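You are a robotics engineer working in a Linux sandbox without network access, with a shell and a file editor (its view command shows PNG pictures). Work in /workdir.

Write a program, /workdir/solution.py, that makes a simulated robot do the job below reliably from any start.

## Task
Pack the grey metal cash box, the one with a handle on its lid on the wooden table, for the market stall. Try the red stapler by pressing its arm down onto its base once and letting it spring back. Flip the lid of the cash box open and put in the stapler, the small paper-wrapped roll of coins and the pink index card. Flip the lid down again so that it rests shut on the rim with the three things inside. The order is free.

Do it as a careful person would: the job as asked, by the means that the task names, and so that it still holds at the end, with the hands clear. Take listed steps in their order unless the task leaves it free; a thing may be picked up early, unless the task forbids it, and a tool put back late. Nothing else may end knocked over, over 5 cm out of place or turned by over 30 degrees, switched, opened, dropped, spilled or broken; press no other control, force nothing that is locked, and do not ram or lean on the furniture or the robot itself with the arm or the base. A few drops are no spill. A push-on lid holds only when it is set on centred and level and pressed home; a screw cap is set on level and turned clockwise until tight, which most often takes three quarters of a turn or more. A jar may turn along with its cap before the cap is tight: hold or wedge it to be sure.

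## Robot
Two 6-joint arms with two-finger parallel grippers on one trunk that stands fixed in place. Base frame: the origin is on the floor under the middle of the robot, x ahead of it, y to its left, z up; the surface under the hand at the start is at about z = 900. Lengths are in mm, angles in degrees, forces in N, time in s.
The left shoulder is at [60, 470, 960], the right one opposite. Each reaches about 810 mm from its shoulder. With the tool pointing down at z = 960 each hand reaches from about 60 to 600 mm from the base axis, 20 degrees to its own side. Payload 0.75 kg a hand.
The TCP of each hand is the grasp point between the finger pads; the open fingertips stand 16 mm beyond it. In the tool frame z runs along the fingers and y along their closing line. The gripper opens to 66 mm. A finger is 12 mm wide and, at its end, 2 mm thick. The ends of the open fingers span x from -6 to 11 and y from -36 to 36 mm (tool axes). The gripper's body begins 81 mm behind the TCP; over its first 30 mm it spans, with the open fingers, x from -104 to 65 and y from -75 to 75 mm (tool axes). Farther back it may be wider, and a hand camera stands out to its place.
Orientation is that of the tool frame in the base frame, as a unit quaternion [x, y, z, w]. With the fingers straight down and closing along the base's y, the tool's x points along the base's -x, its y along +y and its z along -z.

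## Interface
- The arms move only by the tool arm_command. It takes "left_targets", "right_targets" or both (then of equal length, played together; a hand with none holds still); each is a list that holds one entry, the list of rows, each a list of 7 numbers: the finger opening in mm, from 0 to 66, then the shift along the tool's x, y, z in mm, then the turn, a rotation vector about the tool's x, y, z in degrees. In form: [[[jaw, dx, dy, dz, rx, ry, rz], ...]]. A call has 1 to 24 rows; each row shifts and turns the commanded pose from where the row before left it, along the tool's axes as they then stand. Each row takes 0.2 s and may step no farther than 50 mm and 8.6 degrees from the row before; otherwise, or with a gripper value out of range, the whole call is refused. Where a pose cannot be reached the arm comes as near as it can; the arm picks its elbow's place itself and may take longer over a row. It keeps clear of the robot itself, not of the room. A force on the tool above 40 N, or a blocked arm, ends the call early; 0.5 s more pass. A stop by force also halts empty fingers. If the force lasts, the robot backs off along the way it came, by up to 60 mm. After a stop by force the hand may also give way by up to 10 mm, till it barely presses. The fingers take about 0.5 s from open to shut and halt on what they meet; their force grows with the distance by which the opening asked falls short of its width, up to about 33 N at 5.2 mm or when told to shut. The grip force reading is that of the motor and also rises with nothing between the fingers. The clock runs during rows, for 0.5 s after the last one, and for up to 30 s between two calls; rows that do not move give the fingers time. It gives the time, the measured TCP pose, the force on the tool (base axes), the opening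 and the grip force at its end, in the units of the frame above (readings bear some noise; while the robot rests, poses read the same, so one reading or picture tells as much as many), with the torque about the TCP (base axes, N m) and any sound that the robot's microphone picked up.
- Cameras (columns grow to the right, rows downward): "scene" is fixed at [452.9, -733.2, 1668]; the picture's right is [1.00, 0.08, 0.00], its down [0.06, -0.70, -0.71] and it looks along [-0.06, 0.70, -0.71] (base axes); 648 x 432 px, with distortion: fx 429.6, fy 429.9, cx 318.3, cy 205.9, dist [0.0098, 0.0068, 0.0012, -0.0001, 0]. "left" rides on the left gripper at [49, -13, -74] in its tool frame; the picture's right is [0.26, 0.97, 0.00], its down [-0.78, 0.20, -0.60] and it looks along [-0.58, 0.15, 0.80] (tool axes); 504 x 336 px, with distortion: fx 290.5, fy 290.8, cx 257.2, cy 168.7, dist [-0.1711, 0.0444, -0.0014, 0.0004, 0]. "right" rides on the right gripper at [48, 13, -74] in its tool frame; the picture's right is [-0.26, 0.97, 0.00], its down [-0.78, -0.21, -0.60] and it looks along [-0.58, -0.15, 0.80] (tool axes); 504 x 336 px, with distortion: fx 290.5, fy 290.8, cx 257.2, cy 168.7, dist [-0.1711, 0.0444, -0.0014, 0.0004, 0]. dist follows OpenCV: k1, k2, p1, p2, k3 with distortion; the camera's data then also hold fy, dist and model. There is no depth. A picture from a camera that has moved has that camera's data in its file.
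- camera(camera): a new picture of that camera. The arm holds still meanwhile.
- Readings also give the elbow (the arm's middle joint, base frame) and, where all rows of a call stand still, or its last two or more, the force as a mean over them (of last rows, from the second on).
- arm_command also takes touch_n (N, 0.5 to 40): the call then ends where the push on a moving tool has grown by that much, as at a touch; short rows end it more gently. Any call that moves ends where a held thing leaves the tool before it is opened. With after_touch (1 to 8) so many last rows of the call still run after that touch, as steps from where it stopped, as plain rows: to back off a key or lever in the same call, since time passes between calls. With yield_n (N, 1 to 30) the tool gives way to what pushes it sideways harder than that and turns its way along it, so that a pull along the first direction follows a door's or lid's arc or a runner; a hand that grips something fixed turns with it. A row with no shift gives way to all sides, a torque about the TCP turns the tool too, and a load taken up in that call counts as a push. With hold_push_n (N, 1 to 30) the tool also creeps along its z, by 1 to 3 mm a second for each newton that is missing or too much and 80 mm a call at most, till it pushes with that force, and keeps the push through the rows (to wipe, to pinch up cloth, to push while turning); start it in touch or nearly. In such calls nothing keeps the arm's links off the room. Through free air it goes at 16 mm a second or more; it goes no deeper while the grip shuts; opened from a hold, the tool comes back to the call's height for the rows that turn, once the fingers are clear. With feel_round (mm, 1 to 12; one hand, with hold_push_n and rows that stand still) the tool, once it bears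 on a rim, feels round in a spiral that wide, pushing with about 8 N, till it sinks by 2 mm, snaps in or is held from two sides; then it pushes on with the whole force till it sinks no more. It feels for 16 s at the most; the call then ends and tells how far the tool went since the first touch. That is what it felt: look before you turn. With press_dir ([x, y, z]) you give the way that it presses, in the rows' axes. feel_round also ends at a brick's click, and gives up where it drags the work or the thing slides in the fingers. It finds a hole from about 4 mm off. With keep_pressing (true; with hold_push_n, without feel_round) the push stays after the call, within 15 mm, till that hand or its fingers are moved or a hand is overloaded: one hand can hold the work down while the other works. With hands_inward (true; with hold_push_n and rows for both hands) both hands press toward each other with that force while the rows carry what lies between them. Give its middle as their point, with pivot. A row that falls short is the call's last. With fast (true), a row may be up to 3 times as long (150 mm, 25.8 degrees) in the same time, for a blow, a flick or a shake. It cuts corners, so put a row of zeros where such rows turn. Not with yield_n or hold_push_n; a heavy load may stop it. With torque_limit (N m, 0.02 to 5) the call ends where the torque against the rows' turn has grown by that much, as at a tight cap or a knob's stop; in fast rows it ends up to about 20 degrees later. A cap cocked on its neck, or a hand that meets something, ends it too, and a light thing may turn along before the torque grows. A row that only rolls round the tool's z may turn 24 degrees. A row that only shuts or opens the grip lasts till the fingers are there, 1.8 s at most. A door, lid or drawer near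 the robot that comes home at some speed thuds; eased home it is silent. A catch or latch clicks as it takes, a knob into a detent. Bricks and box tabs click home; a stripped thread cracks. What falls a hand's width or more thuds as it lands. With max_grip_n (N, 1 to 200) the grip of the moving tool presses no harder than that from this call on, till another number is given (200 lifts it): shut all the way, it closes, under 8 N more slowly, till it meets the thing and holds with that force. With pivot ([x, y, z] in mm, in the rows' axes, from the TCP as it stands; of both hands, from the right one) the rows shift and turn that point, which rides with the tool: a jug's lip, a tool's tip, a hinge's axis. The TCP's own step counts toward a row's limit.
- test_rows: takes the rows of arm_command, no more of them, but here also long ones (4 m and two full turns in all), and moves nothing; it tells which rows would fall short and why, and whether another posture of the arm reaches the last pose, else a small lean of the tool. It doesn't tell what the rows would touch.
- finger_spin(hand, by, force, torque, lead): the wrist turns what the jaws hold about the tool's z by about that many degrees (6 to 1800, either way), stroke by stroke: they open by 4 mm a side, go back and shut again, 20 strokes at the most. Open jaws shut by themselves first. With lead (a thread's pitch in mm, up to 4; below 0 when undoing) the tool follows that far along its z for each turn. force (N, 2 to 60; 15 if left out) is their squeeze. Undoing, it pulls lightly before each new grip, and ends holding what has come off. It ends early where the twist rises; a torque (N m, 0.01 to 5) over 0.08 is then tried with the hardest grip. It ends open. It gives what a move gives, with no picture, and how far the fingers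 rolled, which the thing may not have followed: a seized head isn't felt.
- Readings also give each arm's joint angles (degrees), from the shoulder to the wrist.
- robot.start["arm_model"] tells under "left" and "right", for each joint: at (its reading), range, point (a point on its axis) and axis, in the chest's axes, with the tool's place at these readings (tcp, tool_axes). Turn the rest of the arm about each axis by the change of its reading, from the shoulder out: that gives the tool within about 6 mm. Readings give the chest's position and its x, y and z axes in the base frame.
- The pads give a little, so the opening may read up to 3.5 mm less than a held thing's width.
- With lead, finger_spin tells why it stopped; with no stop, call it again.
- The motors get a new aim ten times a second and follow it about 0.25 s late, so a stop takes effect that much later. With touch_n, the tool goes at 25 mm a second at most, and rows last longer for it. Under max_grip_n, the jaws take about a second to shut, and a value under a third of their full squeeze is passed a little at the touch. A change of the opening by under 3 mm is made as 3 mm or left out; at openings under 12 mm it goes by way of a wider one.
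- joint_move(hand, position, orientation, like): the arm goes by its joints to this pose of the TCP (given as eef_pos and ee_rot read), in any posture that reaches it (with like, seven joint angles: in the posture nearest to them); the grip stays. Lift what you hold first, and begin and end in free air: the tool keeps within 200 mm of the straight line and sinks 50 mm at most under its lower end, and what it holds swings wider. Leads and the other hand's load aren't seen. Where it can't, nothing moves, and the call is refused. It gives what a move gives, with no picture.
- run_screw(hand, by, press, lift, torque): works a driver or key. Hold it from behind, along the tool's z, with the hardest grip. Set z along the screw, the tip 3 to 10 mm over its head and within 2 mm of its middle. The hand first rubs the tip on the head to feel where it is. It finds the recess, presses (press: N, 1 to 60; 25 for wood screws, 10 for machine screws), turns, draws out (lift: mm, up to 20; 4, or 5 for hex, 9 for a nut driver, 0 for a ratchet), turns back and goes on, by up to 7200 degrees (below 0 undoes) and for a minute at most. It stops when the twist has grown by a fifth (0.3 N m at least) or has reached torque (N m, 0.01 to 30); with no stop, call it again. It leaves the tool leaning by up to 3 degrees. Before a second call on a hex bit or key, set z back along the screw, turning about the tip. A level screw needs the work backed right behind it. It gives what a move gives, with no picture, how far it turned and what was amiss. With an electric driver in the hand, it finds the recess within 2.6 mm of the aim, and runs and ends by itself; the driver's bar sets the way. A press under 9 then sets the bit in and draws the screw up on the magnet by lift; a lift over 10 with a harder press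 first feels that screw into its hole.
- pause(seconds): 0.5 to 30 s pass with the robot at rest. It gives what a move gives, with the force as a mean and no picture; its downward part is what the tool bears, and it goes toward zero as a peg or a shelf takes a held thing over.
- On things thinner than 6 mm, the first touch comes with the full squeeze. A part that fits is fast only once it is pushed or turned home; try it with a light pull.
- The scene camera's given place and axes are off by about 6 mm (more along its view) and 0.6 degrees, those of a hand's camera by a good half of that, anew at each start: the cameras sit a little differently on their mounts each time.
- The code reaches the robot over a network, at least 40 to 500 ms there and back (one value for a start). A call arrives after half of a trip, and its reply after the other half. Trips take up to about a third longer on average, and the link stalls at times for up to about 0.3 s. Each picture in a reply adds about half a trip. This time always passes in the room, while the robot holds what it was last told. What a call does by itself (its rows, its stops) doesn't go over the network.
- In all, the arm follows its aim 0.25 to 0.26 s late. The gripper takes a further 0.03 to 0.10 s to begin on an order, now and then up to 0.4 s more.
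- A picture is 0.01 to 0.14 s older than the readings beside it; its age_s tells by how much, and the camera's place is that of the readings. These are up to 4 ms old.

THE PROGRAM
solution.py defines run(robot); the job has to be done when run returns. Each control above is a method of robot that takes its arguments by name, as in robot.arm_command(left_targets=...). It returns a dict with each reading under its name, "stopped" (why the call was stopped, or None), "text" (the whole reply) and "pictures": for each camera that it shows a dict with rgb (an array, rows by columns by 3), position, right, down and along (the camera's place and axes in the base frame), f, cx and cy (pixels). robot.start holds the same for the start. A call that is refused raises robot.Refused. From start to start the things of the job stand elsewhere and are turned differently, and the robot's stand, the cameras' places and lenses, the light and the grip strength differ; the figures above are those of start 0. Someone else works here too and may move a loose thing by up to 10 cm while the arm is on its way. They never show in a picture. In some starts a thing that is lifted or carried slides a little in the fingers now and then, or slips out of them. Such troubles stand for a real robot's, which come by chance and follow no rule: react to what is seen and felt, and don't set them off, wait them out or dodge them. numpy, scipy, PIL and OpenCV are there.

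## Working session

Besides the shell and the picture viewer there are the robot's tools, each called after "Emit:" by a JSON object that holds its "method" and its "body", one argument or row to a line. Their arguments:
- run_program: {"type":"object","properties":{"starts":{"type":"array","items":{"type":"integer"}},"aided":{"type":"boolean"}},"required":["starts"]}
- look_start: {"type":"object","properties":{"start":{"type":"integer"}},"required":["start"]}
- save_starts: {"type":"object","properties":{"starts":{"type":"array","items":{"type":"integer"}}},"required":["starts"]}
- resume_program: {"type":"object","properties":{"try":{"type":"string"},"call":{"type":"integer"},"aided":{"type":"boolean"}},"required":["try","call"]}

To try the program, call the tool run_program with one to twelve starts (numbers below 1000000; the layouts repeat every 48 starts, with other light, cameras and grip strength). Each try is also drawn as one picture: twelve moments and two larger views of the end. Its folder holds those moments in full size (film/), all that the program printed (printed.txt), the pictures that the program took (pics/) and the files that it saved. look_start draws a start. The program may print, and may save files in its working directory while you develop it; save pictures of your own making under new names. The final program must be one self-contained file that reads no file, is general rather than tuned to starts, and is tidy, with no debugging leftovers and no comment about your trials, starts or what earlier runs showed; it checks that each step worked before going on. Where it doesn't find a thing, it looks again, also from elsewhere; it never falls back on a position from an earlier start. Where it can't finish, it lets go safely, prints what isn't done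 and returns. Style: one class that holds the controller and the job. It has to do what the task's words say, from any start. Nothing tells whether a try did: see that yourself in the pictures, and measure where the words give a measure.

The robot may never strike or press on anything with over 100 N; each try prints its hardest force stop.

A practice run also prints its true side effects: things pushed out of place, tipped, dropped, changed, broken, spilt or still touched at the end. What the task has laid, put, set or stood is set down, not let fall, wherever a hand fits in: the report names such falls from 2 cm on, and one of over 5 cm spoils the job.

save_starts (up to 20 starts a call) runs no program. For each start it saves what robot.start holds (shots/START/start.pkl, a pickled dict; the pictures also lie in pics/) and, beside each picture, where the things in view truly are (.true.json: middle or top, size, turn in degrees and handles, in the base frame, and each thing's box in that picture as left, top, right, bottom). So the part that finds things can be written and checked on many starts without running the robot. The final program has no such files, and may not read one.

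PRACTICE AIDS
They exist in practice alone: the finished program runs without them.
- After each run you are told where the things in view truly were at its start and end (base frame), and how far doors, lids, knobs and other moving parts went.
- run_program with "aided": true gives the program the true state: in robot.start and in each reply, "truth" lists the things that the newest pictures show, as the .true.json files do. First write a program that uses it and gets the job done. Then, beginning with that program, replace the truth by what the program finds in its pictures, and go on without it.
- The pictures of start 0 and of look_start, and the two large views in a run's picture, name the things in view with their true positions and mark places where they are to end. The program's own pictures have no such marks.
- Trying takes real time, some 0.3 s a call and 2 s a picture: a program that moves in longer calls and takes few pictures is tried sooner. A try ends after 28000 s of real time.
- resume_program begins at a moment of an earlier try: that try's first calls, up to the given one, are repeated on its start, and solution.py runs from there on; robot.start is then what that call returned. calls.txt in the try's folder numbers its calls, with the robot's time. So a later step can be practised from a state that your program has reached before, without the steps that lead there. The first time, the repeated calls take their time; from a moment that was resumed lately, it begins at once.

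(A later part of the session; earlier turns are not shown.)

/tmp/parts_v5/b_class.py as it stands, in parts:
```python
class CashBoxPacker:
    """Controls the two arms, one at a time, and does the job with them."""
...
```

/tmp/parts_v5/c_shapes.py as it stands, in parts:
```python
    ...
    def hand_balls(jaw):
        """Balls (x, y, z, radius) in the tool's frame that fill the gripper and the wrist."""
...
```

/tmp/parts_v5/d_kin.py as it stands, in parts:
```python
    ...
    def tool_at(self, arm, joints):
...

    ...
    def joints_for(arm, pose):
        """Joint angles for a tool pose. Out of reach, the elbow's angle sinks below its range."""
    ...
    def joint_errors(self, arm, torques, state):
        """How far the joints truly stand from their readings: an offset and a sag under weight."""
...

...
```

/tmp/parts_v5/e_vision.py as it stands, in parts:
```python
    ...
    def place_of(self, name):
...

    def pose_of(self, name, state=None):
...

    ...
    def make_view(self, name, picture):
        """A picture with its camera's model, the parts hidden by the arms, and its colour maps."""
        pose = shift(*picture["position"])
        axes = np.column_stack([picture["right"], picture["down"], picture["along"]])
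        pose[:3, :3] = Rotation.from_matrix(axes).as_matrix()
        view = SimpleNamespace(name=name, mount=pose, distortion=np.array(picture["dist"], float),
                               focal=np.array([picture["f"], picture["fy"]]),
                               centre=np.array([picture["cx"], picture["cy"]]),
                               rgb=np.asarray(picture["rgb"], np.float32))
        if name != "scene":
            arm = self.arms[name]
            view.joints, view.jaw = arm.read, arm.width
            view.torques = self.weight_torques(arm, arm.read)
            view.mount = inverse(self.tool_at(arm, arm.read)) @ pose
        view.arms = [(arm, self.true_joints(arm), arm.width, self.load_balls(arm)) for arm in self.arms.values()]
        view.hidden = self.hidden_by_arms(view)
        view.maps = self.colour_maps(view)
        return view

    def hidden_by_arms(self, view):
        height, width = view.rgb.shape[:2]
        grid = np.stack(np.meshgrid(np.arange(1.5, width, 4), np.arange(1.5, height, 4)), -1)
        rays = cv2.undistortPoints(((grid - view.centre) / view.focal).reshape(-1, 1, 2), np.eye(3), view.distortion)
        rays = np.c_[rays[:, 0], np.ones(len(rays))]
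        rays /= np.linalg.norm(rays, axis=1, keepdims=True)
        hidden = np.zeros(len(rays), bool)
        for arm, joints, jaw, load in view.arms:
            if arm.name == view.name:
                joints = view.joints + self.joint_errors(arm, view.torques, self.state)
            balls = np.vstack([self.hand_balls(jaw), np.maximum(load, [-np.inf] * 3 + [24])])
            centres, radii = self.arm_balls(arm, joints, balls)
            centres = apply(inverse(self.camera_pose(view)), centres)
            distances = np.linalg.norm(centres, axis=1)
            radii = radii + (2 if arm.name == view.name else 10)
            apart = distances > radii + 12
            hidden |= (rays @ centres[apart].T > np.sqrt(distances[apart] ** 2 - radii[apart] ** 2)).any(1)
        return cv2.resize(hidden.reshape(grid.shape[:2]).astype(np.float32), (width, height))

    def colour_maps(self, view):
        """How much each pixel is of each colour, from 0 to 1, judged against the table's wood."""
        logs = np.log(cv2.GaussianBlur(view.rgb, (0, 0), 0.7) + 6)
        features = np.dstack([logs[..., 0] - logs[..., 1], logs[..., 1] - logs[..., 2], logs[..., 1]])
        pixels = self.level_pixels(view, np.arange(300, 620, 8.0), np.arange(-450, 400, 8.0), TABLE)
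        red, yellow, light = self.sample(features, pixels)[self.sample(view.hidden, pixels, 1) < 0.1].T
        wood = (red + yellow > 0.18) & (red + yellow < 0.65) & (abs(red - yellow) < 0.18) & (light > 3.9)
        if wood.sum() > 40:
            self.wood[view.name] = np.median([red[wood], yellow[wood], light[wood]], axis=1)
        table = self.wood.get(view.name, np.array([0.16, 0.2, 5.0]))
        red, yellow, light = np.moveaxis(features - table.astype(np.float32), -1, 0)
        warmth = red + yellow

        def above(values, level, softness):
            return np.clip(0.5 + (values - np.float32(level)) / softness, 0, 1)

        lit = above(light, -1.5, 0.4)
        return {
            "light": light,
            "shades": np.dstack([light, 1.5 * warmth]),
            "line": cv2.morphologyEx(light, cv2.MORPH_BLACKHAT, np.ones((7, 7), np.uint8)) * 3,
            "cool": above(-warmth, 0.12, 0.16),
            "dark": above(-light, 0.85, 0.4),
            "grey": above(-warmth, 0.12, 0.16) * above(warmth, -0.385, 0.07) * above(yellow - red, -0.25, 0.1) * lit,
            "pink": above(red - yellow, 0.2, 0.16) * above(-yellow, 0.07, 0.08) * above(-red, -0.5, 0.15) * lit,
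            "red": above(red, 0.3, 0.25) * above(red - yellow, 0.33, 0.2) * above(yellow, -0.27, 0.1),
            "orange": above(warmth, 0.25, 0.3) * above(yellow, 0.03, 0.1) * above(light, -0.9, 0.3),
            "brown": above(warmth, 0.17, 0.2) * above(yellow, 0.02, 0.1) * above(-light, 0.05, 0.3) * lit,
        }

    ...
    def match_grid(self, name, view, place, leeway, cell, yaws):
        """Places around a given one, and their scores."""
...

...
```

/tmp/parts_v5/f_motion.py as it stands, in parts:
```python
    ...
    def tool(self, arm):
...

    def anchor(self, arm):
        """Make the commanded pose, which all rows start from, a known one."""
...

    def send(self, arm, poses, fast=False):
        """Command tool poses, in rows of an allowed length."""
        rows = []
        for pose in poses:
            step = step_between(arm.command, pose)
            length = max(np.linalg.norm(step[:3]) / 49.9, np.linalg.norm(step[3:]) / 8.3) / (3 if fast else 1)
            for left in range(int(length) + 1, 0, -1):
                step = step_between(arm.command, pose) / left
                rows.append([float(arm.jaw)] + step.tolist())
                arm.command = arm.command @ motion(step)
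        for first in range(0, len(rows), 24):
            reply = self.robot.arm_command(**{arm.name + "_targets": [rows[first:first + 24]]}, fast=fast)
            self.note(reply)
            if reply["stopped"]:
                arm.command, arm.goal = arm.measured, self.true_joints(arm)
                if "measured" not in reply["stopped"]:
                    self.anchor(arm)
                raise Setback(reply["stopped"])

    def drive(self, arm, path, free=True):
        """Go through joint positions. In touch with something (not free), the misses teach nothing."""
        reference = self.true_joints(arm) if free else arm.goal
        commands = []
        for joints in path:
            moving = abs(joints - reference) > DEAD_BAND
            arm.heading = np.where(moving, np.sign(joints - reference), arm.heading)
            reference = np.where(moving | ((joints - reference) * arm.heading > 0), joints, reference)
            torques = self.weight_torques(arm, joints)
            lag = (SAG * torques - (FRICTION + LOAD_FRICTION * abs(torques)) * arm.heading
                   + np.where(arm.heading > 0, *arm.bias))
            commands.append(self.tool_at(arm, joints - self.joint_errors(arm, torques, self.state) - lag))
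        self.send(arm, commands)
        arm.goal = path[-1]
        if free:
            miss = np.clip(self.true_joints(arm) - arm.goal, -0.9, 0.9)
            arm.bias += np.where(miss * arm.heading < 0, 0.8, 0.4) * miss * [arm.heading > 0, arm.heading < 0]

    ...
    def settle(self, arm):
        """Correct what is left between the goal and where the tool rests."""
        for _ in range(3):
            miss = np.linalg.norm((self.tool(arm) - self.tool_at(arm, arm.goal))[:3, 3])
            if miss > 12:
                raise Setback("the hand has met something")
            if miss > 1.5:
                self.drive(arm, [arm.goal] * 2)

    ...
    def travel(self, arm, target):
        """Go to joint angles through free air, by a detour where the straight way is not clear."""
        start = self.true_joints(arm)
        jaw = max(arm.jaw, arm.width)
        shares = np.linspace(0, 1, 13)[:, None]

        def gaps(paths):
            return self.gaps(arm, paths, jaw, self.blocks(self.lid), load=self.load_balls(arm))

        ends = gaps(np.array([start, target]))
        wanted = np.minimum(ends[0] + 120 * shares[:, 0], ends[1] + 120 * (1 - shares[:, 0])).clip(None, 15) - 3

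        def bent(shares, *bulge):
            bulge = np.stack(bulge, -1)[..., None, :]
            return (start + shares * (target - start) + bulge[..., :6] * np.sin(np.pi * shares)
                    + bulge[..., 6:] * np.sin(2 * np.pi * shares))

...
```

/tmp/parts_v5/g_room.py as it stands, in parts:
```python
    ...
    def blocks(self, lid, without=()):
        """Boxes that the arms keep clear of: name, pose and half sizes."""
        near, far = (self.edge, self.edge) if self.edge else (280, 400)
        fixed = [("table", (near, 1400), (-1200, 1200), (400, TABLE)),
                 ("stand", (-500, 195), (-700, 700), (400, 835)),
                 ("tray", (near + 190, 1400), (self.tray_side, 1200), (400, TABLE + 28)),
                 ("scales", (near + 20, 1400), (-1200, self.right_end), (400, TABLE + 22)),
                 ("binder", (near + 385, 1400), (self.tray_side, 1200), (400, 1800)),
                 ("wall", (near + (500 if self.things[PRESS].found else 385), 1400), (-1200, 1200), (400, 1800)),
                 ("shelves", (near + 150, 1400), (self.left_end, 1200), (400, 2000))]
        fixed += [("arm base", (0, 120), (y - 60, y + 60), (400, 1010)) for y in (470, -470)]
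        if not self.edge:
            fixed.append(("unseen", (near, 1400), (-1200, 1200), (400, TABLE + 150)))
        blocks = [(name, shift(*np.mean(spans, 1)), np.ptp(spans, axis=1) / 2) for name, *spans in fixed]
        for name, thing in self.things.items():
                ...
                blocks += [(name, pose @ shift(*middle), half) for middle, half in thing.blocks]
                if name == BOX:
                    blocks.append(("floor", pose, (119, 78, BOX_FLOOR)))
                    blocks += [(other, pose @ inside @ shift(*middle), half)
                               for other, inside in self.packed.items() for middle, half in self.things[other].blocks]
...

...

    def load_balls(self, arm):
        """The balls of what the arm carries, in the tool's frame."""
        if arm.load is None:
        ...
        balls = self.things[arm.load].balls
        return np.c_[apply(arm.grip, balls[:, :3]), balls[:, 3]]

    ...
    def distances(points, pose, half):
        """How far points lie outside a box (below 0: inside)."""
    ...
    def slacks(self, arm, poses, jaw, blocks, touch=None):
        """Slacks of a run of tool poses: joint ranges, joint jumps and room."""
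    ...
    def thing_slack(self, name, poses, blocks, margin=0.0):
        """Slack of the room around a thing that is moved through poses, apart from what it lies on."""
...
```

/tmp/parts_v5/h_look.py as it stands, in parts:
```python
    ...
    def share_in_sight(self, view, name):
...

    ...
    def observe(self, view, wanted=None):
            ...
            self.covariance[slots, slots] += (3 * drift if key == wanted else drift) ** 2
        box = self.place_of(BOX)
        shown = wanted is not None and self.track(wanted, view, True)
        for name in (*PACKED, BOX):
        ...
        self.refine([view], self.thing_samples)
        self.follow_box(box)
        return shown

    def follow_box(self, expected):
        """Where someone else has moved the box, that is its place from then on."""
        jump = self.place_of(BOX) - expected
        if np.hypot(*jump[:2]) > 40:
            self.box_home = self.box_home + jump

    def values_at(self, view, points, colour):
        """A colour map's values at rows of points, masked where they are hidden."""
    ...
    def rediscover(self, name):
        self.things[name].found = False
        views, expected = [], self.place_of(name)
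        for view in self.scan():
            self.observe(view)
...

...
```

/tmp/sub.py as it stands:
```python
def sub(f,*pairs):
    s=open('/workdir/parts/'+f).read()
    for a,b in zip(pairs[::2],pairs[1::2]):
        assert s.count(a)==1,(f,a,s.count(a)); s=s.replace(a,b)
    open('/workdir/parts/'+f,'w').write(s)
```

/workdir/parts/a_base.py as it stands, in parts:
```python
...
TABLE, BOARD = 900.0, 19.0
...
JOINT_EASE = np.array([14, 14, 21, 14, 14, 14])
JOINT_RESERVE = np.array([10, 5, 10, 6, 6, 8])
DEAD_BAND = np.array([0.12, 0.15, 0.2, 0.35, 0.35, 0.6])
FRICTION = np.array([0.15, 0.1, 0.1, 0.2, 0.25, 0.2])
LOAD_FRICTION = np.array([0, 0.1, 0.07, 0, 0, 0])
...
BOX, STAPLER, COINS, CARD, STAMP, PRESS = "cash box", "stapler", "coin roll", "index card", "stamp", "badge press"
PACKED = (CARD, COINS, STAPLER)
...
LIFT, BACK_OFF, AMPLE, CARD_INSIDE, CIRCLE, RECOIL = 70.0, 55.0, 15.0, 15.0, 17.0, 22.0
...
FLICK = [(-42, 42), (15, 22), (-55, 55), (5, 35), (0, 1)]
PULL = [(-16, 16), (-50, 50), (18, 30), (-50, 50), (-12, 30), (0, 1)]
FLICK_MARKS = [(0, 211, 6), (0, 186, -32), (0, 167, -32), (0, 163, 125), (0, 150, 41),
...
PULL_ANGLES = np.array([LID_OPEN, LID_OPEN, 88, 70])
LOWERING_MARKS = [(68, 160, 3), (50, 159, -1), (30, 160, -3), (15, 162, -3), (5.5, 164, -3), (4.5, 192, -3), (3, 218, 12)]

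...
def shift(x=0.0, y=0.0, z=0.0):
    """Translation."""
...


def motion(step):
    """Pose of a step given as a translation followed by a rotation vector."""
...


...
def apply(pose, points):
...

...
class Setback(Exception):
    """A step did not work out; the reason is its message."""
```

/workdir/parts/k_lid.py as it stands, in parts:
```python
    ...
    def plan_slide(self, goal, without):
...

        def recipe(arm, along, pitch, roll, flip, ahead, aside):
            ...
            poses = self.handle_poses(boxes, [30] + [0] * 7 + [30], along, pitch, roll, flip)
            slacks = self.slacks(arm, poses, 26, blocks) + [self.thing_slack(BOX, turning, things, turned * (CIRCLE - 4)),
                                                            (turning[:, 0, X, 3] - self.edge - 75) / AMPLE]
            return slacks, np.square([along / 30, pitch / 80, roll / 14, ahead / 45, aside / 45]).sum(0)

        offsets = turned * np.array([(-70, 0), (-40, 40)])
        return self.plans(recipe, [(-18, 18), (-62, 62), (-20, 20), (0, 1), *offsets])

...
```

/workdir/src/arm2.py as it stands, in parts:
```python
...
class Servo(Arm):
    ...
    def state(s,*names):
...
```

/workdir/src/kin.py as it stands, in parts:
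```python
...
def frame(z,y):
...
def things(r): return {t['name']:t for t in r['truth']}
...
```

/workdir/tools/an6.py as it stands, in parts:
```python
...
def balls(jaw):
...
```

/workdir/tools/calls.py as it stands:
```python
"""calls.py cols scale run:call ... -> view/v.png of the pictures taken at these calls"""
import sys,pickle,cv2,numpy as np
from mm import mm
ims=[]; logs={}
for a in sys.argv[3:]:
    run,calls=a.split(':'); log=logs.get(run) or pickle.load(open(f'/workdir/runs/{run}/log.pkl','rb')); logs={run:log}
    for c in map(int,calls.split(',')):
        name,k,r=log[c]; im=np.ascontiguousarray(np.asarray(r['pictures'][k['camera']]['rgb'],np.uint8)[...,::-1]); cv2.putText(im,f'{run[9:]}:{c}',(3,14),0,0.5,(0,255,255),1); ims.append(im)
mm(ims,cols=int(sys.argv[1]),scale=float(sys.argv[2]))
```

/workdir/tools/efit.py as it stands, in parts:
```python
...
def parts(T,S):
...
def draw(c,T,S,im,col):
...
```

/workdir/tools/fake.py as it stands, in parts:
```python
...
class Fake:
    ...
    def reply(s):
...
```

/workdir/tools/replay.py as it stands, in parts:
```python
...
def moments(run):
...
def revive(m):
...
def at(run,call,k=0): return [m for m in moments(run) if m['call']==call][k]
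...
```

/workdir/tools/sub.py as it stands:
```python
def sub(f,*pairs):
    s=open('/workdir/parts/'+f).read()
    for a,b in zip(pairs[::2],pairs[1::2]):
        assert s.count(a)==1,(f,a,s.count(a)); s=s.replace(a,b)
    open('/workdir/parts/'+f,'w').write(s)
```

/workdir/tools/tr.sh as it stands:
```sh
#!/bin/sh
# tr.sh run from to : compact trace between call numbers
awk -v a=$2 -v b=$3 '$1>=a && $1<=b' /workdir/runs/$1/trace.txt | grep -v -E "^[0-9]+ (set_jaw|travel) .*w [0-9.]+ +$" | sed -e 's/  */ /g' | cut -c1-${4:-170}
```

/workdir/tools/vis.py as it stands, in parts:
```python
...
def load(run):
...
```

```bash
cd /workdir/tools && cat > t_56.py <<'E'
from vis import *
log=pickle.load(open('/workdir/runs/040_start56/log.pkl','rb'))
for i in (155,156,158,159): print(i,log[i][0],log[i][2].get('right_joint angles'),log[i][2].get('right_eef_pos'),[k for k in log[i][1]])
print([l for l in log[158][2]['text'].split('\n') if 'reach' in l])
r=log[156][2]; P=shift(*r['right_eef_pos']); P[:3,:3]=Rotation.from_quat(r['right_ee_rot']).as_matrix()
arm=SimpleNamespace(shoulder=np.array([60,-470,960.]))
for row in log[158][1]['right_targets'][0]:
    P=P@motion(row[1:]); print(CashBoxPacker.joints_for(arm,P))
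print([(j['range']) for j in log[0][2]['arm_model']['right']['joints']] if 'joints' in log[0][2]['arm_model']['right'] else log[0][2]['arm_model']['right'])
E
python3 t_56.py | cut -c1-600; sh tr.sh 040_start56 158 260 | grep -E "SETB| r \[" | head -20
```

```text
155 arm_command [12.3, 28.7, 0.0, 66.2, 85.6, 97.4, -5.1] [475.3, -177.1, 1156.3] ['right_targets', 'fast']
156 arm_command [11.6, -1.5, 0.0, 69.2, 49.5, 95.1, 72.6] [384.0, -249.5, 1249.5] ['right_targets', 'fast']
158 arm_command [46.8, 1.7, 0.0, 54.3, 2.9, 125.6, 49.6] [267.7, -237.3, 1226.0] ['right_targets', 'fast']
159 arm_command [46.8, 1.7, 0.0, 54.3, 2.9, 125.6, 49.6] [267.7, -237.3, 1226.0] ['left_targets', 'fast']
['right hand out of reach, approached as far as the arm can: row 12 (row 12: joint 5 at its end (1 is at the shoulder); short by 4.0 mm and 2.0 degrees)']
[14.7  0.4 67.  45.4 98.6 70.2]
[ 17.7   0.7  65.6  41.3 101.5  68. ]
[ 20.9   1.   64.2  37.1 104.4  65.8]
[ 24.1   1.3  62.7  32.8 107.4  63.5]
[ 27.5   1.7  61.2  28.3 110.5  61.1]
[ 30.9   2.   59.6  23.6 113.6  58.7]
[ 34.5   2.3  58.   18.8 116.9  56.1]
[ 38.2   2.7  56.3  13.7 120.3  53.4]
[ 42.2   3.   54.5   8.3 123.8  50.6]
[ 44.3   3.2  53.5   5.5 125.7  49.1]
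[ 45.6   3.3  52.9   3.7 126.9  48.2]
[ 46.4   3.4  52.5   2.6 127.6  47.6]
{'at': [48.84, 2.72, 0.0, 52.43, 0.07, 125.47, 48.74], 'range': [[-175.0, 175.0], [-104.0, 70.0], [0.0, 0.0], [2.0, 178.0], [-175.0, 175.0], [-105.0, 126.0], [-175.0, 175.0]], 'point': [[60.0, -470.0, -48.1], [60.0, -470.0, 0.0], [60.0, -470.0, 0.0], [108.5, -414.5, 296.8], [216.5, -290.9, 411.1], [270.6, -229.1, 468.3], [269.7, -229.9, 363.5]], 'axis': [[0.0, 0.0, 1.0], [-0.7529, 0.6582, 0.0], [0.0, 0.0, 0.0], [-0.7529, 0.6582, 0.0], [0.5401, 0.6178, 0.5714], [-0.7533, 0.6576, 0.001], [-0.0079, -0.0075, -0.9999]], 'slides': [False, False, False, False, False, False, False], 'tcp': [269.0, -23
203 glide r [289 90 929] e [ 5 8 10] F [ -5 -16 4] el97 w 55.8 
203 << SETBACK take the hand has met something
203 << SETBACK pack the hand has met something
205 glide r [264 73 935] e [ 5 6 -1] F [ 4 16 -7] el102 w 66.0 
215 glide r [297 88 927] e [2 7 8] F [ -6 -15 4] el99 w 55.8 
218 glide r [314 103 921] e [1 6 7] F [ -6 -16 4] el94 w 55.8 
219 set_jaw r [314 103 921] e [1 6 7] F [ -4 -15 4] el94 w 1.4 inde[360,133,912,-1,10] 
220 glide r [ 359 98 1010] e [2 1 6] F [ -1 -2 -10] el89 w 1.4 inde[404,127,1000,-1,11] 
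223 travel r [ 467 -212 1030] e [ -8 2 -10] F [2 1 5] el103 w 1.4 inde[478,-164,1004,36,29] 
225 glide r [ 468 -212 975] e [ -8 2 -10] F [4 0 6] el108 w 1.4 inde[479,-164,949,36,29] 
225 sink r [ 468 -212 975] e [ -8 2 -10] F [4 0 6] el108 w 1.4 
225 << SETBACK put the hand has met something
225 << SETBACK pack the hand has met something
226 travel r [ 367 116 1045] e [4 2 0] F [-3 -8 2] el63 w 1.4 inde[402,144,1012,-1,34] 
228 glide r [363 118 991] e [0 4 2] F [1 4 6] el70 w 1.4 inde[399,146,958,0,34] 
232 glide r [361 115 973] e [-1 1 -3] F [1 5 7] el72 w 1.4 inde[398,143,940,0,34] 
233 glide r [361 115 972] e [-1 1 -1] F [1 5 9] el72 w 1.4 inde[398,144,940,0,33] 
234 glide r [361 116 970] e [-1 1 0] F [1 4 8] el72 w 1.4 inde[398,144,939,0,32] 
235 glide r [361 116 969] e [-1 2 2] F [ 1 4 10] el73 w 1.7 inde[398,145,938,0,31] 
235 sink r [361 116 969] e [-1 2 2] F [ 1 4 10] el73 w 1.7 
```

```bash
cd /workdir/tools && cat > e1.py <<'E'
from sub import sub
sub('a_base.py',
"JOINT_RESERVE = np.array([10, 5, 10, 6, 6, 8])\n",
"JOINT_RESERVE = np.array([10, 5, 10, 6, 6, 8])\nJOINT_ENDS = np.array([[-174, -103, 15, -174, 1, -174], [174, 69.3, 177, 174, 125.3, 174]])\n",
"PULL = [(-16, 16), (-50, 50), (18, 30), (-50, 50), (-12, 30), (0, 1)]",
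"PULL = [(-90, 90), (-50, 50), (31, 38), (-50, 50), (-12, 30), (0, 1)]",
"LOWERING_MARKS = [(68, 160, 3), (50, 159, -1), (30, 160, -3), (15, 162, -3), (5.5, 164, -3), (4.5, 192, -3), (3, 218, 12)]",
"LOWERING_MARKS = [(68, 160, 3), (50, 159, -1), (30, 160, -3), (15, 162, -3), (5.5, 164, -3), (4.5, 204, -3), (3, 225, 16)]")
sub('f_motion.py',
"""                raise Setback(reply["stopped"])
""","""                raise Setback(reply["stopped"])
            if "out of reach" in reply["text"]:
                self.anchor(arm)
                raise Setback("the arm fell short")
""",
"""            commands.append(self.tool_at(arm, joints - self.joint_errors(arm, torques, self.state) - lag))
        self.send(arm, commands)
""","""            commands.append(joints - self.joint_errors(arm, torques, self.state) - lag)
        self.send(arm, self.tool_at(arm, np.clip(commands, *JOINT_ENDS)))
""",
"""        for _ in range(3):
            miss = np.linalg.norm((self.tool(arm) - self.tool_at(arm, arm.goal))[:3, 3])
            if miss > 12:
""","""        for most in (20, 12, 12):
            miss = np.linalg.norm((self.tool(arm) - self.tool_at(arm, arm.goal))[:3, 3])
            if miss > most:
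""",
"""        shares = np.linspace(0, 1, 13)[:, None]

        def gaps(paths):
            return self.gaps(arm, paths, jaw, self.blocks(self.lid), load=self.load_balls(arm))
""","""        shares, load = np.linspace(0, 1, 27)[:, None], self.load_balls(arm, 10)

        def gaps(paths):
            return self.gaps(arm, paths, jaw, self.blocks(self.lid), load=load)
""")
sub('g_room.py',
'''    def load_balls(self, arm):
        """The balls of what the arm carries, in the tool's frame."""''',
'''    def load_balls(self, arm, least_radius):
        """The balls of what the arm carries, in the tool's frame."""''',
"return np.c_[apply(arm.grip, balls[:, :3]), balls[:, 3]]","return np.c_[apply(arm.grip, balls[:, :3]), balls[:, 3].clip(least_radius)]")
sub('e_vision.py',"arm.width, self.load_balls(arm)) for","arm.width, self.load_balls(arm, 24)) for",
"np.vstack([self.hand_balls(jaw), np.maximum(load, [-np.inf] * 3 + [24])])","np.vstack([self.hand_balls(jaw), load])")
sub('k_lid.py',
"""            slacks = self.slacks(arm, poses, 26, blocks) + [self.thing_slack(BOX, turning, things, turned * (CIRCLE - 4)),
                                                            (turning[:, 0, X, 3] - self.edge - 75) / AMPLE]
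""","""            slacks = self.slacks(arm, poses, 26, blocks) + [self.thing_slack(BOX, turning, things, turned * (CIRCLE - 4)),
                                                            (turning[:, 0, X, 3] - self.edge - 75 * turned) / AMPLE]
""",
"offsets = turned * np.array([(-70, 0), (-40, 40)])",
"offsets = turned * np.array([(-70, max(self.edge + 120 - min(goal[X], self.place_of(BOX)[X]), 0)), (-40, 40)])")
sub('h_look.py',
"        box = self.place_of(BOX)\n        shown = wanted","        shown = wanted",
"        self.follow_box(box)\n","",
'''    def follow_box(self, expected):
        """Where someone else has moved the box, that is its place from then on."""
        jump = self.place_of(BOX) - expected
        if np.hypot(*jump[:2]) > 40:
            self.box_home = self.box_home + jump

''',"",
"        views, expected = [], self.place_of(name)\n","        views = []\n",
"        if name == BOX:\n            self.follow_box(expected)\n","")
E
python3 e1.py; cd ..; python3 tools/build.py; cd tools; cat b_thing.py replay.py vis.py plib.py
```

```text
1940 lines
"""tracking benchmark for the wanted things: unmoved and moved priors"""
from replay import *
def cases(runs):
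    for run in runs:
        for m in moments(run):
            n=m['wanted']
            if n not in PACKED or m['name']=='scene': continue
            T=m['truth']; p,v=revive(m); e=err(p.place_of(n),T,n)
            if abs(e).max()>12:
                p.state[p.slots[n]]=tp(T,n)+err(p.place_of(BOX),T,BOX)*[1,1,0]
            if n==STAPLER and abs(err(p.place_of(n),T,n,360)[2])>90: continue
            yield run,m,p,v,n,p.in_sight(v,p.camera_pose(v),p.spots(n)).mean()
def verdict(p,v,n):
    planned=p.place_of(n)
    try: p.check_in_place(v,n)
    except Setback as e: return 'M' if 'moved' in str(e) else 'N'
    return '.'
if __name__=='__main__':
  rng=np.random.default_rng(1); R=[]
  for run,m,p,v,n,share in cases(sys.argv[1:]):
    st,cov=p.state.copy(),p.covariance.copy(); true=p.place_of(n); row=[]; vs=''
    for k in range(4):
        p.state,p.covariance=st.copy(),cov.copy(); a=rng.uniform(0,6.28); d=[0,rng.uniform(25,45),rng.uniform(45,70),rng.uniform(70,100)][k]
        p.state[p.slots[n]]+=[d*np.cos(a),d*np.sin(a),rng.uniform(-8,8)*min(d/40,1)]
        p.dbg=None; vs+=verdict(p,v,n); k or not p.dbg or print('  part',run[4:],m['call'],n,np.round(p.dbg,2).tolist()); e=p.place_of(n)-true; e[2]=wrapped(e[2],180); row+=[np.hypot(*e[:2])+abs(e[2])*.7]
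    R.append((n,share>.5,vs[0]!='.',vs[1:].count('.')))
    if vs[0]!='.' or '.' in vs[1:] or row[0]>8: print(run[4:],m['call'],n,'share %.2f'%share,vs,np.array(row))
  for n in PACKED:
    for f in (0,1):
        r=[x for x in R if x[0]==n and x[1]==f]; print(n,'full' if f else 'part',len(r),'false',sum(x[2] for x in r),'missed',sum(x[3] for x in r))
"""Replays a run's own program on its logged replies. moments(run) gives, per observe call, a snapshot before it."""
from rv import *
import copy,types
class Done(Exception): pass
class Replay:
    class Refused(Exception): pass
    def __init__(s,log): s.log=log; s.i=0; s.start=log[0][2]; s.truth={t['name']:t for t in s.start.get('truth',[])}
    def __getattr__(s,name):
        def call(**k):
            s.i+=1
            if s.i>=len(s.log) or s.log[s.i][0]!=name: raise Done(s.i)
            r=s.log[s.i][2]; s.truth.update({t['name']:t for t in r.get('truth',[])}); return r
        return call
def moments(run):
    f=f'/workdir/runs/{run}/moments.pkl'
    if os.path.exists(f): return pickle.load(open(f,'rb'))
    log=pickle.load(open(f'/workdir/runs/{run}/log.pkl','rb')); ns={}; exec(open(f'/workdir/runs/{run}/solution.py').read(),ns)
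    robot=Replay(log); p=ns['CashBoxPacker'](robot); ob=p.observe; out=[]
    def observe(view,wanted=None):
        out.append(snapshot(p,view,wanted,robot.i,log[robot.i][2]['pictures'][view.name],robot.truth)); return ob(view,wanted)
    p.observe=observe
    try: p.work()
    except Done as e: print(run,'replay ended at',e,'of',len(log))
    pickle.dump(out,open(f,'wb')); return out
def snapshot(p,view,wanted,call,picture,truth):
    keep={k:copy.deepcopy(v) for k,v in vars(p).items() if k in('state','covariance','slots','wood','packed','lid','edge','left_end','right_end','tray_side','box_home')}
    return dict(keep=keep,found={n:t.found for n,t in p.things.items()},arms={n:{k:copy.deepcopy(v) for k,v in vars(a).items() if k!='sight'} for n,a in p.arms.items()},name=view.name,wanted=wanted,call=call,picture=picture,truth=copy.deepcopy(truth))
def revive(m):
    p=CashBoxPacker(SimpleNamespace(start=START)); vars(p).update(copy.deepcopy(m['keep']))
    for n,f in m['found'].items(): p.things[n].found=f
    for n,a in m['arms'].items(): vars(p.arms[n]).update(a)
    return p,p.make_view(m['name'],m['picture'])
START=start(0)
def at(run,call,k=0): return [m for m in moments(run) if m['call']==call][k]
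if __name__=='__main__':
    for run in sys.argv[1:]: print(run,len(moments(run)))
import sys,pickle,time,glob; sys.path[:0]=['/workdir/tools']
from truth import *
from mm import mm
exec(''.join(open(f).read() for f in sorted(glob.glob('/workdir/parts/*.py'))))
np.set_printoptions(precision=1,suppress=True,linewidth=220)
NAMES={BOX:'cash box',STAPLER:'stapler',COINS:'coin roll',CARD:'index card',STAMP:'rubber stamp'}
def tp(T,n):
    if n==PRESS: return tp(T,STAMP)*[1,1,0]+[355,70,0]
    t=T[NAMES[n]]; return np.array([*t['centre'][:2],t['yaw']+180.])
def err(p,T,n,per=180): d=p-tp(T,n); d[2]=wrapped(d[2],per); return d
def draw(v,view,mask=False):
    im=view.rgb[...,::-1].copy()
    if mask: im[...,0]+=60*view.hidden
    im=im.clip(0,255).astype(np.uint8)
    for o,c,pts,px,n in v.thing_samples(view)+(v.finger_samples(view) if view.name!='scene' and view.jaw>60 else []):
        for u in px: cv2.circle(im,tuple(np.round(u*16).astype(int).tolist()),12,(0,255,0),-1,cv2.LINE_AA,4)
    for n in(COINS,STAMP):
        if v.things[n].found:
            for u in v.pixels(view,apply(inverse(v.camera_pose(view))@v.pose_of(n),v.things[n].parts[0])): cv2.circle(im,tuple(np.round(u*16).astype(int).tolist()),12,(255,255,0),-1,cv2.LINE_AA,4)
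    return im
def load(run):
    log=pickle.load(open(f'/workdir/runs/{run}/log.pkl','rb')); p=CashBoxPacker(SimpleNamespace(start=log[0][2])); views=[]
    for name,k,r in log[1:]:
        if name=='camera': views.append(p.make_view(k['camera'],r['pictures'][k['camera']]))
        else: p.note(r)
    return p,views
S13=[0,7,39,12,36,38,25,18,44,22,17,35]
def edge_of(s): T=truth(s); return T['rubber stamp']['centre'][0]-60
def fmt(e): return '%5.1f %5.1f %5.1f'%tuple(e)
from vis import *
def packer(s):
    p=CashBoxPacker(SimpleNamespace(start=start(s))); T=truth(s)
    for n in p.things: p.believe(n,tp(T,n))
    p.edge=edge_of(s); p.left_end=p.place_of(CARD)[1]+70
    p.tray_side=p.spots(BOX)[:,1].max()+12
    return p
def show(plans):
    try: plans=plans()
    except Setback as e: return '%-9s'%'  xxx'
    return ' '.join('%4.1f'%q.cost if q.slack>=0 else '  - ' for q in plans)
def why(p,planner):
    """prints, for each optimisation in a planner, the tight slacks and the nearest blocks"""
    opt=p.optimise
    def o(recipe,bounds,count=500):
        q=opt(recipe,bounds,count); g=p.gaps; notes=[]
        def gaps(arm,joints,jaw,blocks,touch=None,**k):
            J=joints.reshape(-1,6); bad=np.minimum(J-JOINT_LOW,JOINT_HIGH-J)
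            if bad.min()<4: i,j=np.unravel_index(bad.argmin(),bad.shape); notes.append('%s joint%d pose%d %.0f'%(arm.name[0],j,i,J[i,j]))
            for b in blocks:
                r=g(arm,joints,jaw,[b],touch,**k).ravel()
                if r.min()<3: notes.append('%s %s pose%d %.0f'%(arm.name[0],b[0],r.argmin(),r.min()))
            notes.append('|')
            return g(arm,joints,jaw,blocks,touch,**k)
        p.gaps=gaps; s,_=recipe(*q.values[:,None]); p.gaps=g
        print('cost %.1f'%q.cost,q.values.round(),np.array([np.min(x) for x in s]),' '.join(notes)); return q
    p.optimise=o
    try: planner()
    except Setback as e: print(e)
    p.optimise=opt
```

```bash
cd /workdir/tools && cat > t_jump.py <<'E'
"""local (true) and best false score per thing and picture"""
from replay import *
import pickle
R=[]
runs=sorted(r for r in os.listdir('/workdir/runs') if r[:3] in sys.argv[1].split(','))[int(sys.argv[2])::2]
for run in runs:
    for m in moments(run):
        if m['name']=='scene': continue
        T=m['truth']; p,v=revive(m); off=err(p.place_of(BOX),T,BOX)*[1,1,0]
        if abs(off).max()>15: continue
        for n in PACKED:
            if p.things[n].found and abs(err(p.place_of(n),T,n)).max()>12: p.state[p.slots[n]]=tp(T,n)+off
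        for n in PACKED:
            if not p.things[n].found: continue
            share=p.share_in_sight(v,n)
            if share<.3 and n!=m['wanted']: continue
            reach={CARD:90,COINS:90}.get(n,48)
            P,S=p.match_grid(n,v,p.place_of(n),(129,129),3,np.linspace(-reach,reach,31)); o=P-p.place_of(n); d=np.hypot(o[...,0],o[...,1])
            loc=S[(d<12)&(abs(o[...,2])<13)].max(); far=np.where(d>{COINS:25,STAPLER:60,CARD:60}[n],S,-1); b=np.unravel_index(far.argmax(),S.shape)
            near={k:CashBoxPacker.distances(np.float32([[*P[b][:2],TABLE+5]]),p.pose_of(k),abs(p.things[k].parts[0]).max(0))[0] for k in p.things if k!=n and p.things[k].found}
            k=min(near,key=near.get)
            R.append((run[:3]+'_'+run[9:],m['call'],n,n==m['wanted'],share,loc,far[b],d[b],k,near[k]))
pickle.dump(R,open('/tmp/jump%s.pkl'%sys.argv[2],'wb'))
E
export OMP_NUM_THREADS=1; time (timeout 560 python3 t_jump.py 040 0 & timeout 560 python3 t_jump.py 040 1; wait)
cat > t_jump2.py <<'E'
import pickle,numpy as np
R=pickle.load(open('/tmp/jump0.pkl','rb'))+pickle.load(open('/tmp/jump1.pkl','rb'))
for n in('coin roll','stapler','index card'):
  for w in(True,False):
    for lo,hi in((0,.8),(.8,1.1)):
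        r=[x for x in R if x[2]==n and x[3]==w and lo<=x[4]<hi]
        if r: print(n,w,lo,len(r),'local',np.percentile([x[5] for x in r],[0,5,25,50]).round(2),'far',np.percentile([x[6] for x in r],[50,75,95,100]).round(2))
for x in R:
    if x[6]>max(x[5],.33): print(x[:4],np.round(x[4:8],2),x[8],int(x[9]))
E
python3 t_jump2.py
```

```text
coin roll True 0 1 local [0.81 0.81 0.81 0.81] far [0.46 0.46 0.46 0.46]
coin roll True 0.8 45 local [0.32 0.6  0.75 0.84] far [0.49 0.5  0.56 0.6 ]
coin roll False 0 73 local [0.05 0.27 0.46 0.64] far [0.46 0.48 0.51 0.53]
coin roll False 0.8 21 local [0.24 0.25 0.63 0.84] far [0.48 0.49 0.5  0.52]
stapler True 0 2 local [0.58 0.59 0.6  0.61] far [0.65 0.7  0.75 0.76]
stapler True 0.8 62 local [0.86 1.   1.   1.  ] far [0.57 0.57 0.61 0.91]
stapler False 0 102 local [0.33 0.43 0.65 0.76] far [0.5  0.56 0.64 0.84]
stapler False 0.8 26 local [0.46 0.61 1.   1.  ] far [0.53 0.55 0.7  0.75]
index card True 0 23 local [0.65 0.69 0.89 0.93] far [0.35 0.36 0.36 0.36]
index card True 0.8 51 local [0.52 0.71 0.91 0.99] far [0.35 0.36 0.36 0.43]
index card False 0 85 local [0.11 0.31 0.53 0.69] far [0.29 0.34 0.36 0.43]
index card False 0.8 12 local [0.54 0.6  0.69 0.77] far [0.31 0.33 0.34 0.36]
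('040_49', 23, 'stapler', False) [ 0.43  0.44  0.46 80.72] cash box 11
('040_49', 83, 'coin roll', False) [ 1.    0.43  0.5  51.09] stamp 12
('040_52', 22, 'stapler', False) [ 0.43  0.44  0.47 83.35] cash box 132
('040_52', 49, 'coin roll', False) [ 0.5   0.1   0.34 42.95] stamp 37
('040_52', 60, 'coin roll', False) [ 1.    0.27  0.36 48.37] cash box 106
('040_54', 20, 'stapler', False) [ 0.43  0.43  0.47 89.2 ] cash box 29
('040_54', 61, 'coin roll', False) [  1.     0.25   0.4  111.49] stamp 17
('040_54', 115, 'stapler', False) [ 0.36  0.37  0.44 91.09] index card 16
('040_58', 17, 'coin roll', False) [ 0.88  0.3   0.39 51.61] stamp 74
('040_58', 60, 'coin roll', False) [  1.     0.24   0.4  127.31] stamp 19
('040_61', 23, 'stapler', False) [ 0.43  0.44  0.46 65.86] index card 73
('040_61', 66, 'stapler', False) [ 0.43  0.33  0.47 90.25] stamp 54
('040_61', 92, 'stapler', False) [ 0.36  0.53  0.59 95.29] badge press 56
('040_61', 128, 'coin roll', False) [ 0.5   0.35  0.44 56.04] stamp 22
('040_61', 199, 'coin roll', False) [ 0.5   0.31  0.41 65.86] stamp 22
('040_61', 199, 'coin roll', False) [ 0.5   0.31  0.42 65.86] stamp 22
('040_61', 235, 'stapler', False) [ 0.57  0.73  0.75 85.91] badge press 66
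('040_61', 240, 'stapler', False) [ 0.57  0.71  0.83 61.77] badge press 88
('040_61', 246, 'stapler', True) [ 0.57  0.65  0.76 85.91] badge press 64
('040_66', 79, 'coin roll', True) [ 1.    0.39  0.44 57.31] stamp 39
('040_66', 92, 'coin roll', True) [  1.     0.32   0.45 112.01] stamp 10
('040_66', 106, 'coin roll', False) [ 0.5   0.4   0.42 61.19] cash box 60
('040_50', 58, 'coin roll', False) [ 0.38  0.35  0.37 30.59] stapler 50
('040_50', 85, 'coin roll', False) [ 0.5   0.44  0.46 55.32] index card 76
('040_50', 98, 'coin roll', False) [ 0.38  0.22  0.36 54.74] index card 25
('040_50', 100, 'coin roll', False) [ 0.62  0.46  0.47 56.92] stapler 49
('040_50', 110, 'coin roll', False) [ 0.5   0.48  0.51 59.4 ] index card 89
('040_50', 112, 'coin roll', False) [ 0.5   0.47  0.5  56.6 ] index card 97
('040_50', 124, 'coin roll', False) [ 0.5   0.49  0.5  57.31] index card 101
('040_50', 126, 'coin roll', False) [ 0.62  0.39  0.41 57.31] stapler 34
('040_53', 225, 'stapler', False) [ 0.71  0.73  0.77 69.97] cash box 63
('040_53', 231, 'stapler', False) [  0.79   0.83   0.84 105.51] badge press 35
('040_56', 19, 'stapler', False) [ 0.43  0.5   0.52 65.86] index card 23
('040_60', 22, 'stapler', False) [ 0.43  0.44  0.47 85.38] cash box 33
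('040_60', 137, 'coin roll', False) [ 0.5   0.44  0.47 57.31] cash box 56
('040_62', 181, 'coin roll', False) [ 0.5   0.48  0.48 56.04] stamp 129
('040_84', 24, 'stapler', False) [ 0.43  0.44  0.47 81.06] cash box 58
('040_84', 102, 'stapler', False) [ 0.57  0.44  0.44 61.85] index card 65
('040_84', 113, 'stapler', False) [ 0.36  0.37  0.39 70.8 ] cash box 52
('040_84', 117, 'stapler', False) [ 1.    0.5   0.73 63.29] index card 49
('040_84', 121, 'stapler', False) [ 0.86  0.46  0.75 61.85] index card 45
real	0m16.762s
user	0m27.532s
sys	0m2.550s
```

```bash
cd /workdir/tools && OMP_NUM_THREADS=1 python3 calls.py 3 0.8 040_start66:79,92 040_start52:60 040_start54:61 040_start58:60 040_start61:246
```

```text
(no output)
```

View /workdir/view/v.png

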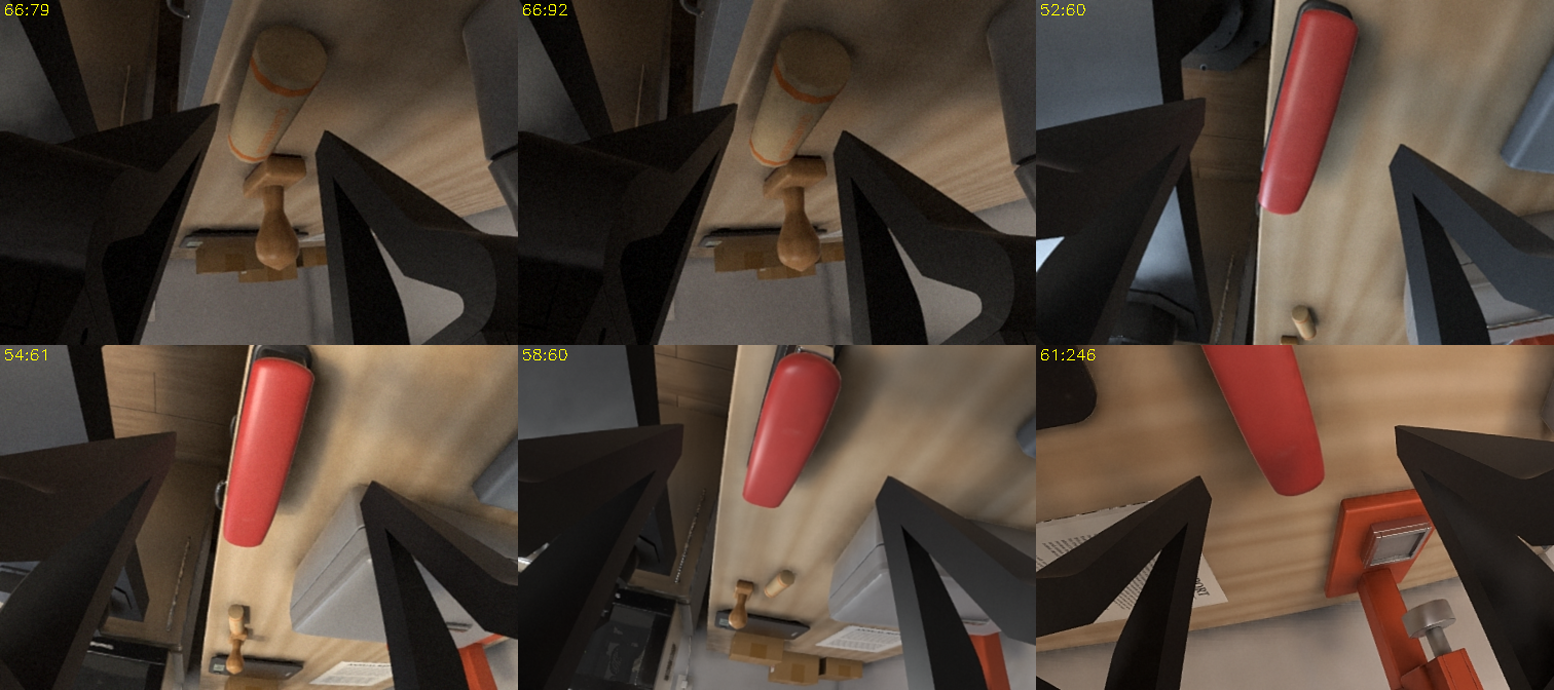

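```bash
cd /workdir/tools && cat > t_or.py <<'E'
from replay import *
ims=[]
for run,c in (('040_start66',92),('040_start66',77),('040_start50',110)):
    try: m=at(run,c)
    except IndexError: print(run,c,[m['call'] for m in moments(run) if m['wanted']==COINS]); continue
    p,v=revive(m); print(p.wood)
    ims+=[draw(p,v),np.dstack([v.maps['orange']*255]*2+[v.maps['orange']*200+55*v.hidden]).astype(np.uint8)]
mm(ims,cols=4,scale=0.7)
E
OMP_NUM_THREADS=1 python3 t_or.py
```

```text
{'left': array([0.2, 0.2, 4.8], dtype=float32), 'right': array([0.2, 0.2, 4.7], dtype=float32), 'scene': array([0.1, 0.2, 5. ], dtype=float32)}
040_start66 77 [38, 67, 71, 73, 79, 86, 88, 92]
{'left': array([0.1, 0.2, 4.9], dtype=float32), 'right': array([0.1, 0.1, 5.1], dtype=float32), 'scene': array([0.1, 0.2, 5.1], dtype=float32)}
```

View /workdir/view/v.png

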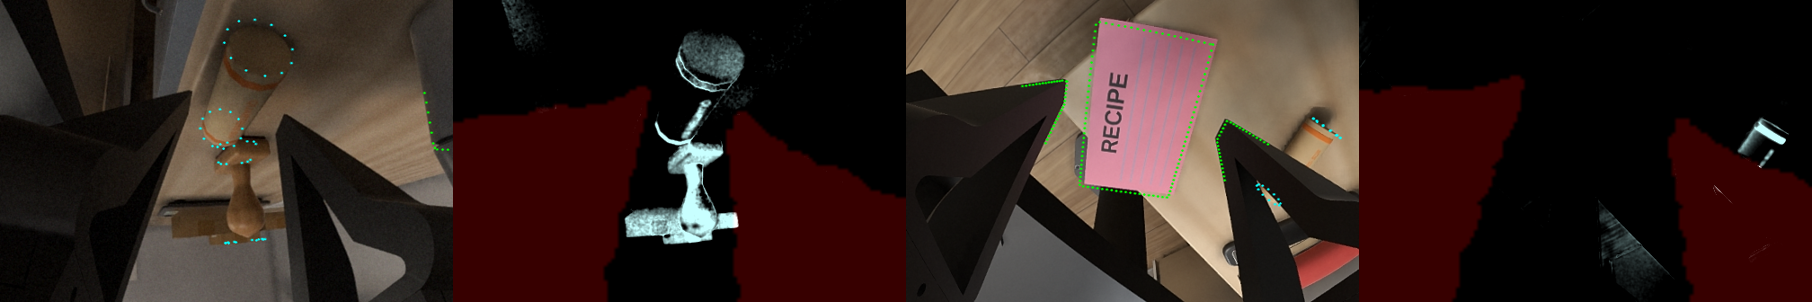

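```bash
cd /workdir/tools && cat > e2.py <<'E'
from sub import sub
sub('e_vision.py',"above(yellow, 0.03, 0.1) * above(light, -0.9, 0.3),","above(yellow, 0.03, 0.1) * lit,")
E
python3 e2.py; sed -i 's/for n in PACKED:\r\?$/for n in PACKED+(BOX,):/; s/CARD:60}\[n\]/CARD:60,BOX:30}[n]/' t_jump.py; sed -i "s/'index card'):/'index card','cash box'):/; s/if x\[6\]>max(x\[5\],.33)/if x[6]>max(x[5]+.1,.33) or x[2]=='cash box' and x[6]>max(x[5],.3)/" t_jump2.py
export OMP_NUM_THREADS=1; time (timeout 560 python3 t_jump.py 039,040 0 & timeout 560 python3 t_jump.py 039,040 1; wait); python3 t_jump2.py; cat t_sur2.py
```

```text
coin roll True 0 13 local [0.37 0.51 0.8  0.83] far [0.48 0.49 0.53 0.53]
coin roll True 0.8 78 local [0.52 0.67 0.77 0.86] far [0.49 0.5  0.58 0.61]
coin roll False 0 122 local [0.04 0.25 0.45 0.52] far [0.47 0.49 0.51 0.63]
coin roll False 0.8 71 local [0.22 0.35 0.67 0.85] far [0.48 0.5  0.55 0.63]
stapler True 0 40 local [0.43 0.43 0.44 0.68] far [0.49 0.53 0.58 0.79]
stapler True 0.8 147 local [0.86 0.99 1.   1.  ] far [0.57 0.57 0.59 0.91]
stapler False 0 137 local [0.27 0.41 0.57 0.74] far [0.5  0.55 0.62 0.84]
stapler False 0.8 58 local [0.46 0.92 1.   1.  ] far [0.52 0.55 0.63 0.8 ]
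index card True 0 80 local [0.43 0.53 0.73 0.87] far [0.35 0.36 0.37 0.39]
index card True 0.8 74 local [0.52 0.72 0.88 0.99] far [0.36 0.36 0.36 0.43]
index card False 0 137 local [0.11 0.29 0.59 0.72] far [0.3  0.34 0.36 0.43]
index card False 0.8 19 local [0.54 0.64 0.7  0.8 ] far [0.32 0.33 0.38 0.39]
cash box True 0 186 local [0.27 0.41 0.62 0.7 ] far [0.42 0.46 0.56 0.64]
cash box True 0.8 119 local [0.47 0.53 0.59 0.63] far [0.41 0.45 0.53 0.59]
cash box False 0 99 local [0.01 0.05 0.19 0.36] far [0.27 0.43 0.52 0.58]
cash box False 0.8 10 local [0.37 0.47 0.64 0.66] far [0.46 0.55 0.57 0.57]
('039_15', 20, 'coin roll', False) [ 0.5   0.3   0.63 28.3 ] cash box 54
('039_39', 225, 'coin roll', False) [ 0.5   0.25  0.39 54.74] stapler 18
('040_52', 49, 'coin roll', False) [ 0.5   0.1   0.34 42.95] stamp 37
('040_52', 60, 'coin roll', False) [ 1.    0.22  0.34 66.61] stamp 57
('040_54', 61, 'coin roll', False) [  1.     0.23   0.4  111.65] stamp 1
('040_58', 60, 'coin roll', False) [ 1.    0.24  0.45 25.81] stamp 60
('040_61', 66, 'stapler', False) [ 0.43  0.33  0.47 90.25] stamp 54
('040_61', 199, 'coin roll', False) [ 0.5   0.31  0.41 65.86] stamp 22
('040_61', 199, 'coin roll', False) [ 0.5   0.31  0.41 65.86] stamp 22
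('040_61', 240, 'stapler', False) [ 0.57  0.71  0.83 61.77] badge press 88
('040_61', 246, 'stapler', True) [ 0.57  0.65  0.76 85.91] badge press 64
('040_66', 106, 'coin roll', False) [ 0.5   0.38  0.49 60.67] cash box 57
('039_17', 151, 'stapler', False) [ 0.64  0.27  0.56 63.78] index card 74
('039_17', 241, 'cash box', True) [ 0.91  0.57  0.58 30.15] stapler 44
('039_25', 107, 'coin roll', True) [ 0.5   0.37  0.49 57.71] cash box 58
('039_43', 37, 'coin roll', False) [ 0.5   0.38  0.49 53.67] cash box 63
('039_43', 52, 'coin roll', False) [ 0.5   0.39  0.49 53.67] cash box 63
('039_43', 66, 'coin roll', False) [ 0.5   0.38  0.49 53.67] cash box 63
('040_50', 98, 'coin roll', False) [ 0.38  0.22  0.36 54.74] index card 25
('040_84', 117, 'stapler', False) [ 1.    0.5   0.73 63.29] index card 49
('040_84', 121, 'stapler', False) [ 0.86  0.46  0.75 61.85] index card 45
from surv import *
for run in RUNS[int(sys.argv[1])::2]:
    p,views,T=survey_views(run); out=run; n=[0]
    def look(*a): n[0]+=1; raise Setback('more looks')
    p.picture=lambda n:views[0]; p.scan=lambda:views[1:]; p.plan_look=lambda *a:0; p.look=look; t=time.time()
    try: p.survey()
    except Setback as e: out+=' '+str(e)[:12]
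    print(out,'%.0fs'%(time.time()-t),' | '.join(fmt(err(p.place_of(n),T,n,360 if n in(BOX,STAPLER) else 180)) for n in (BOX,STAPLER,COINS,STAMP)),flush=True)
real	0m51.752s
user	1m33.773s
sys	0m3.088s
```

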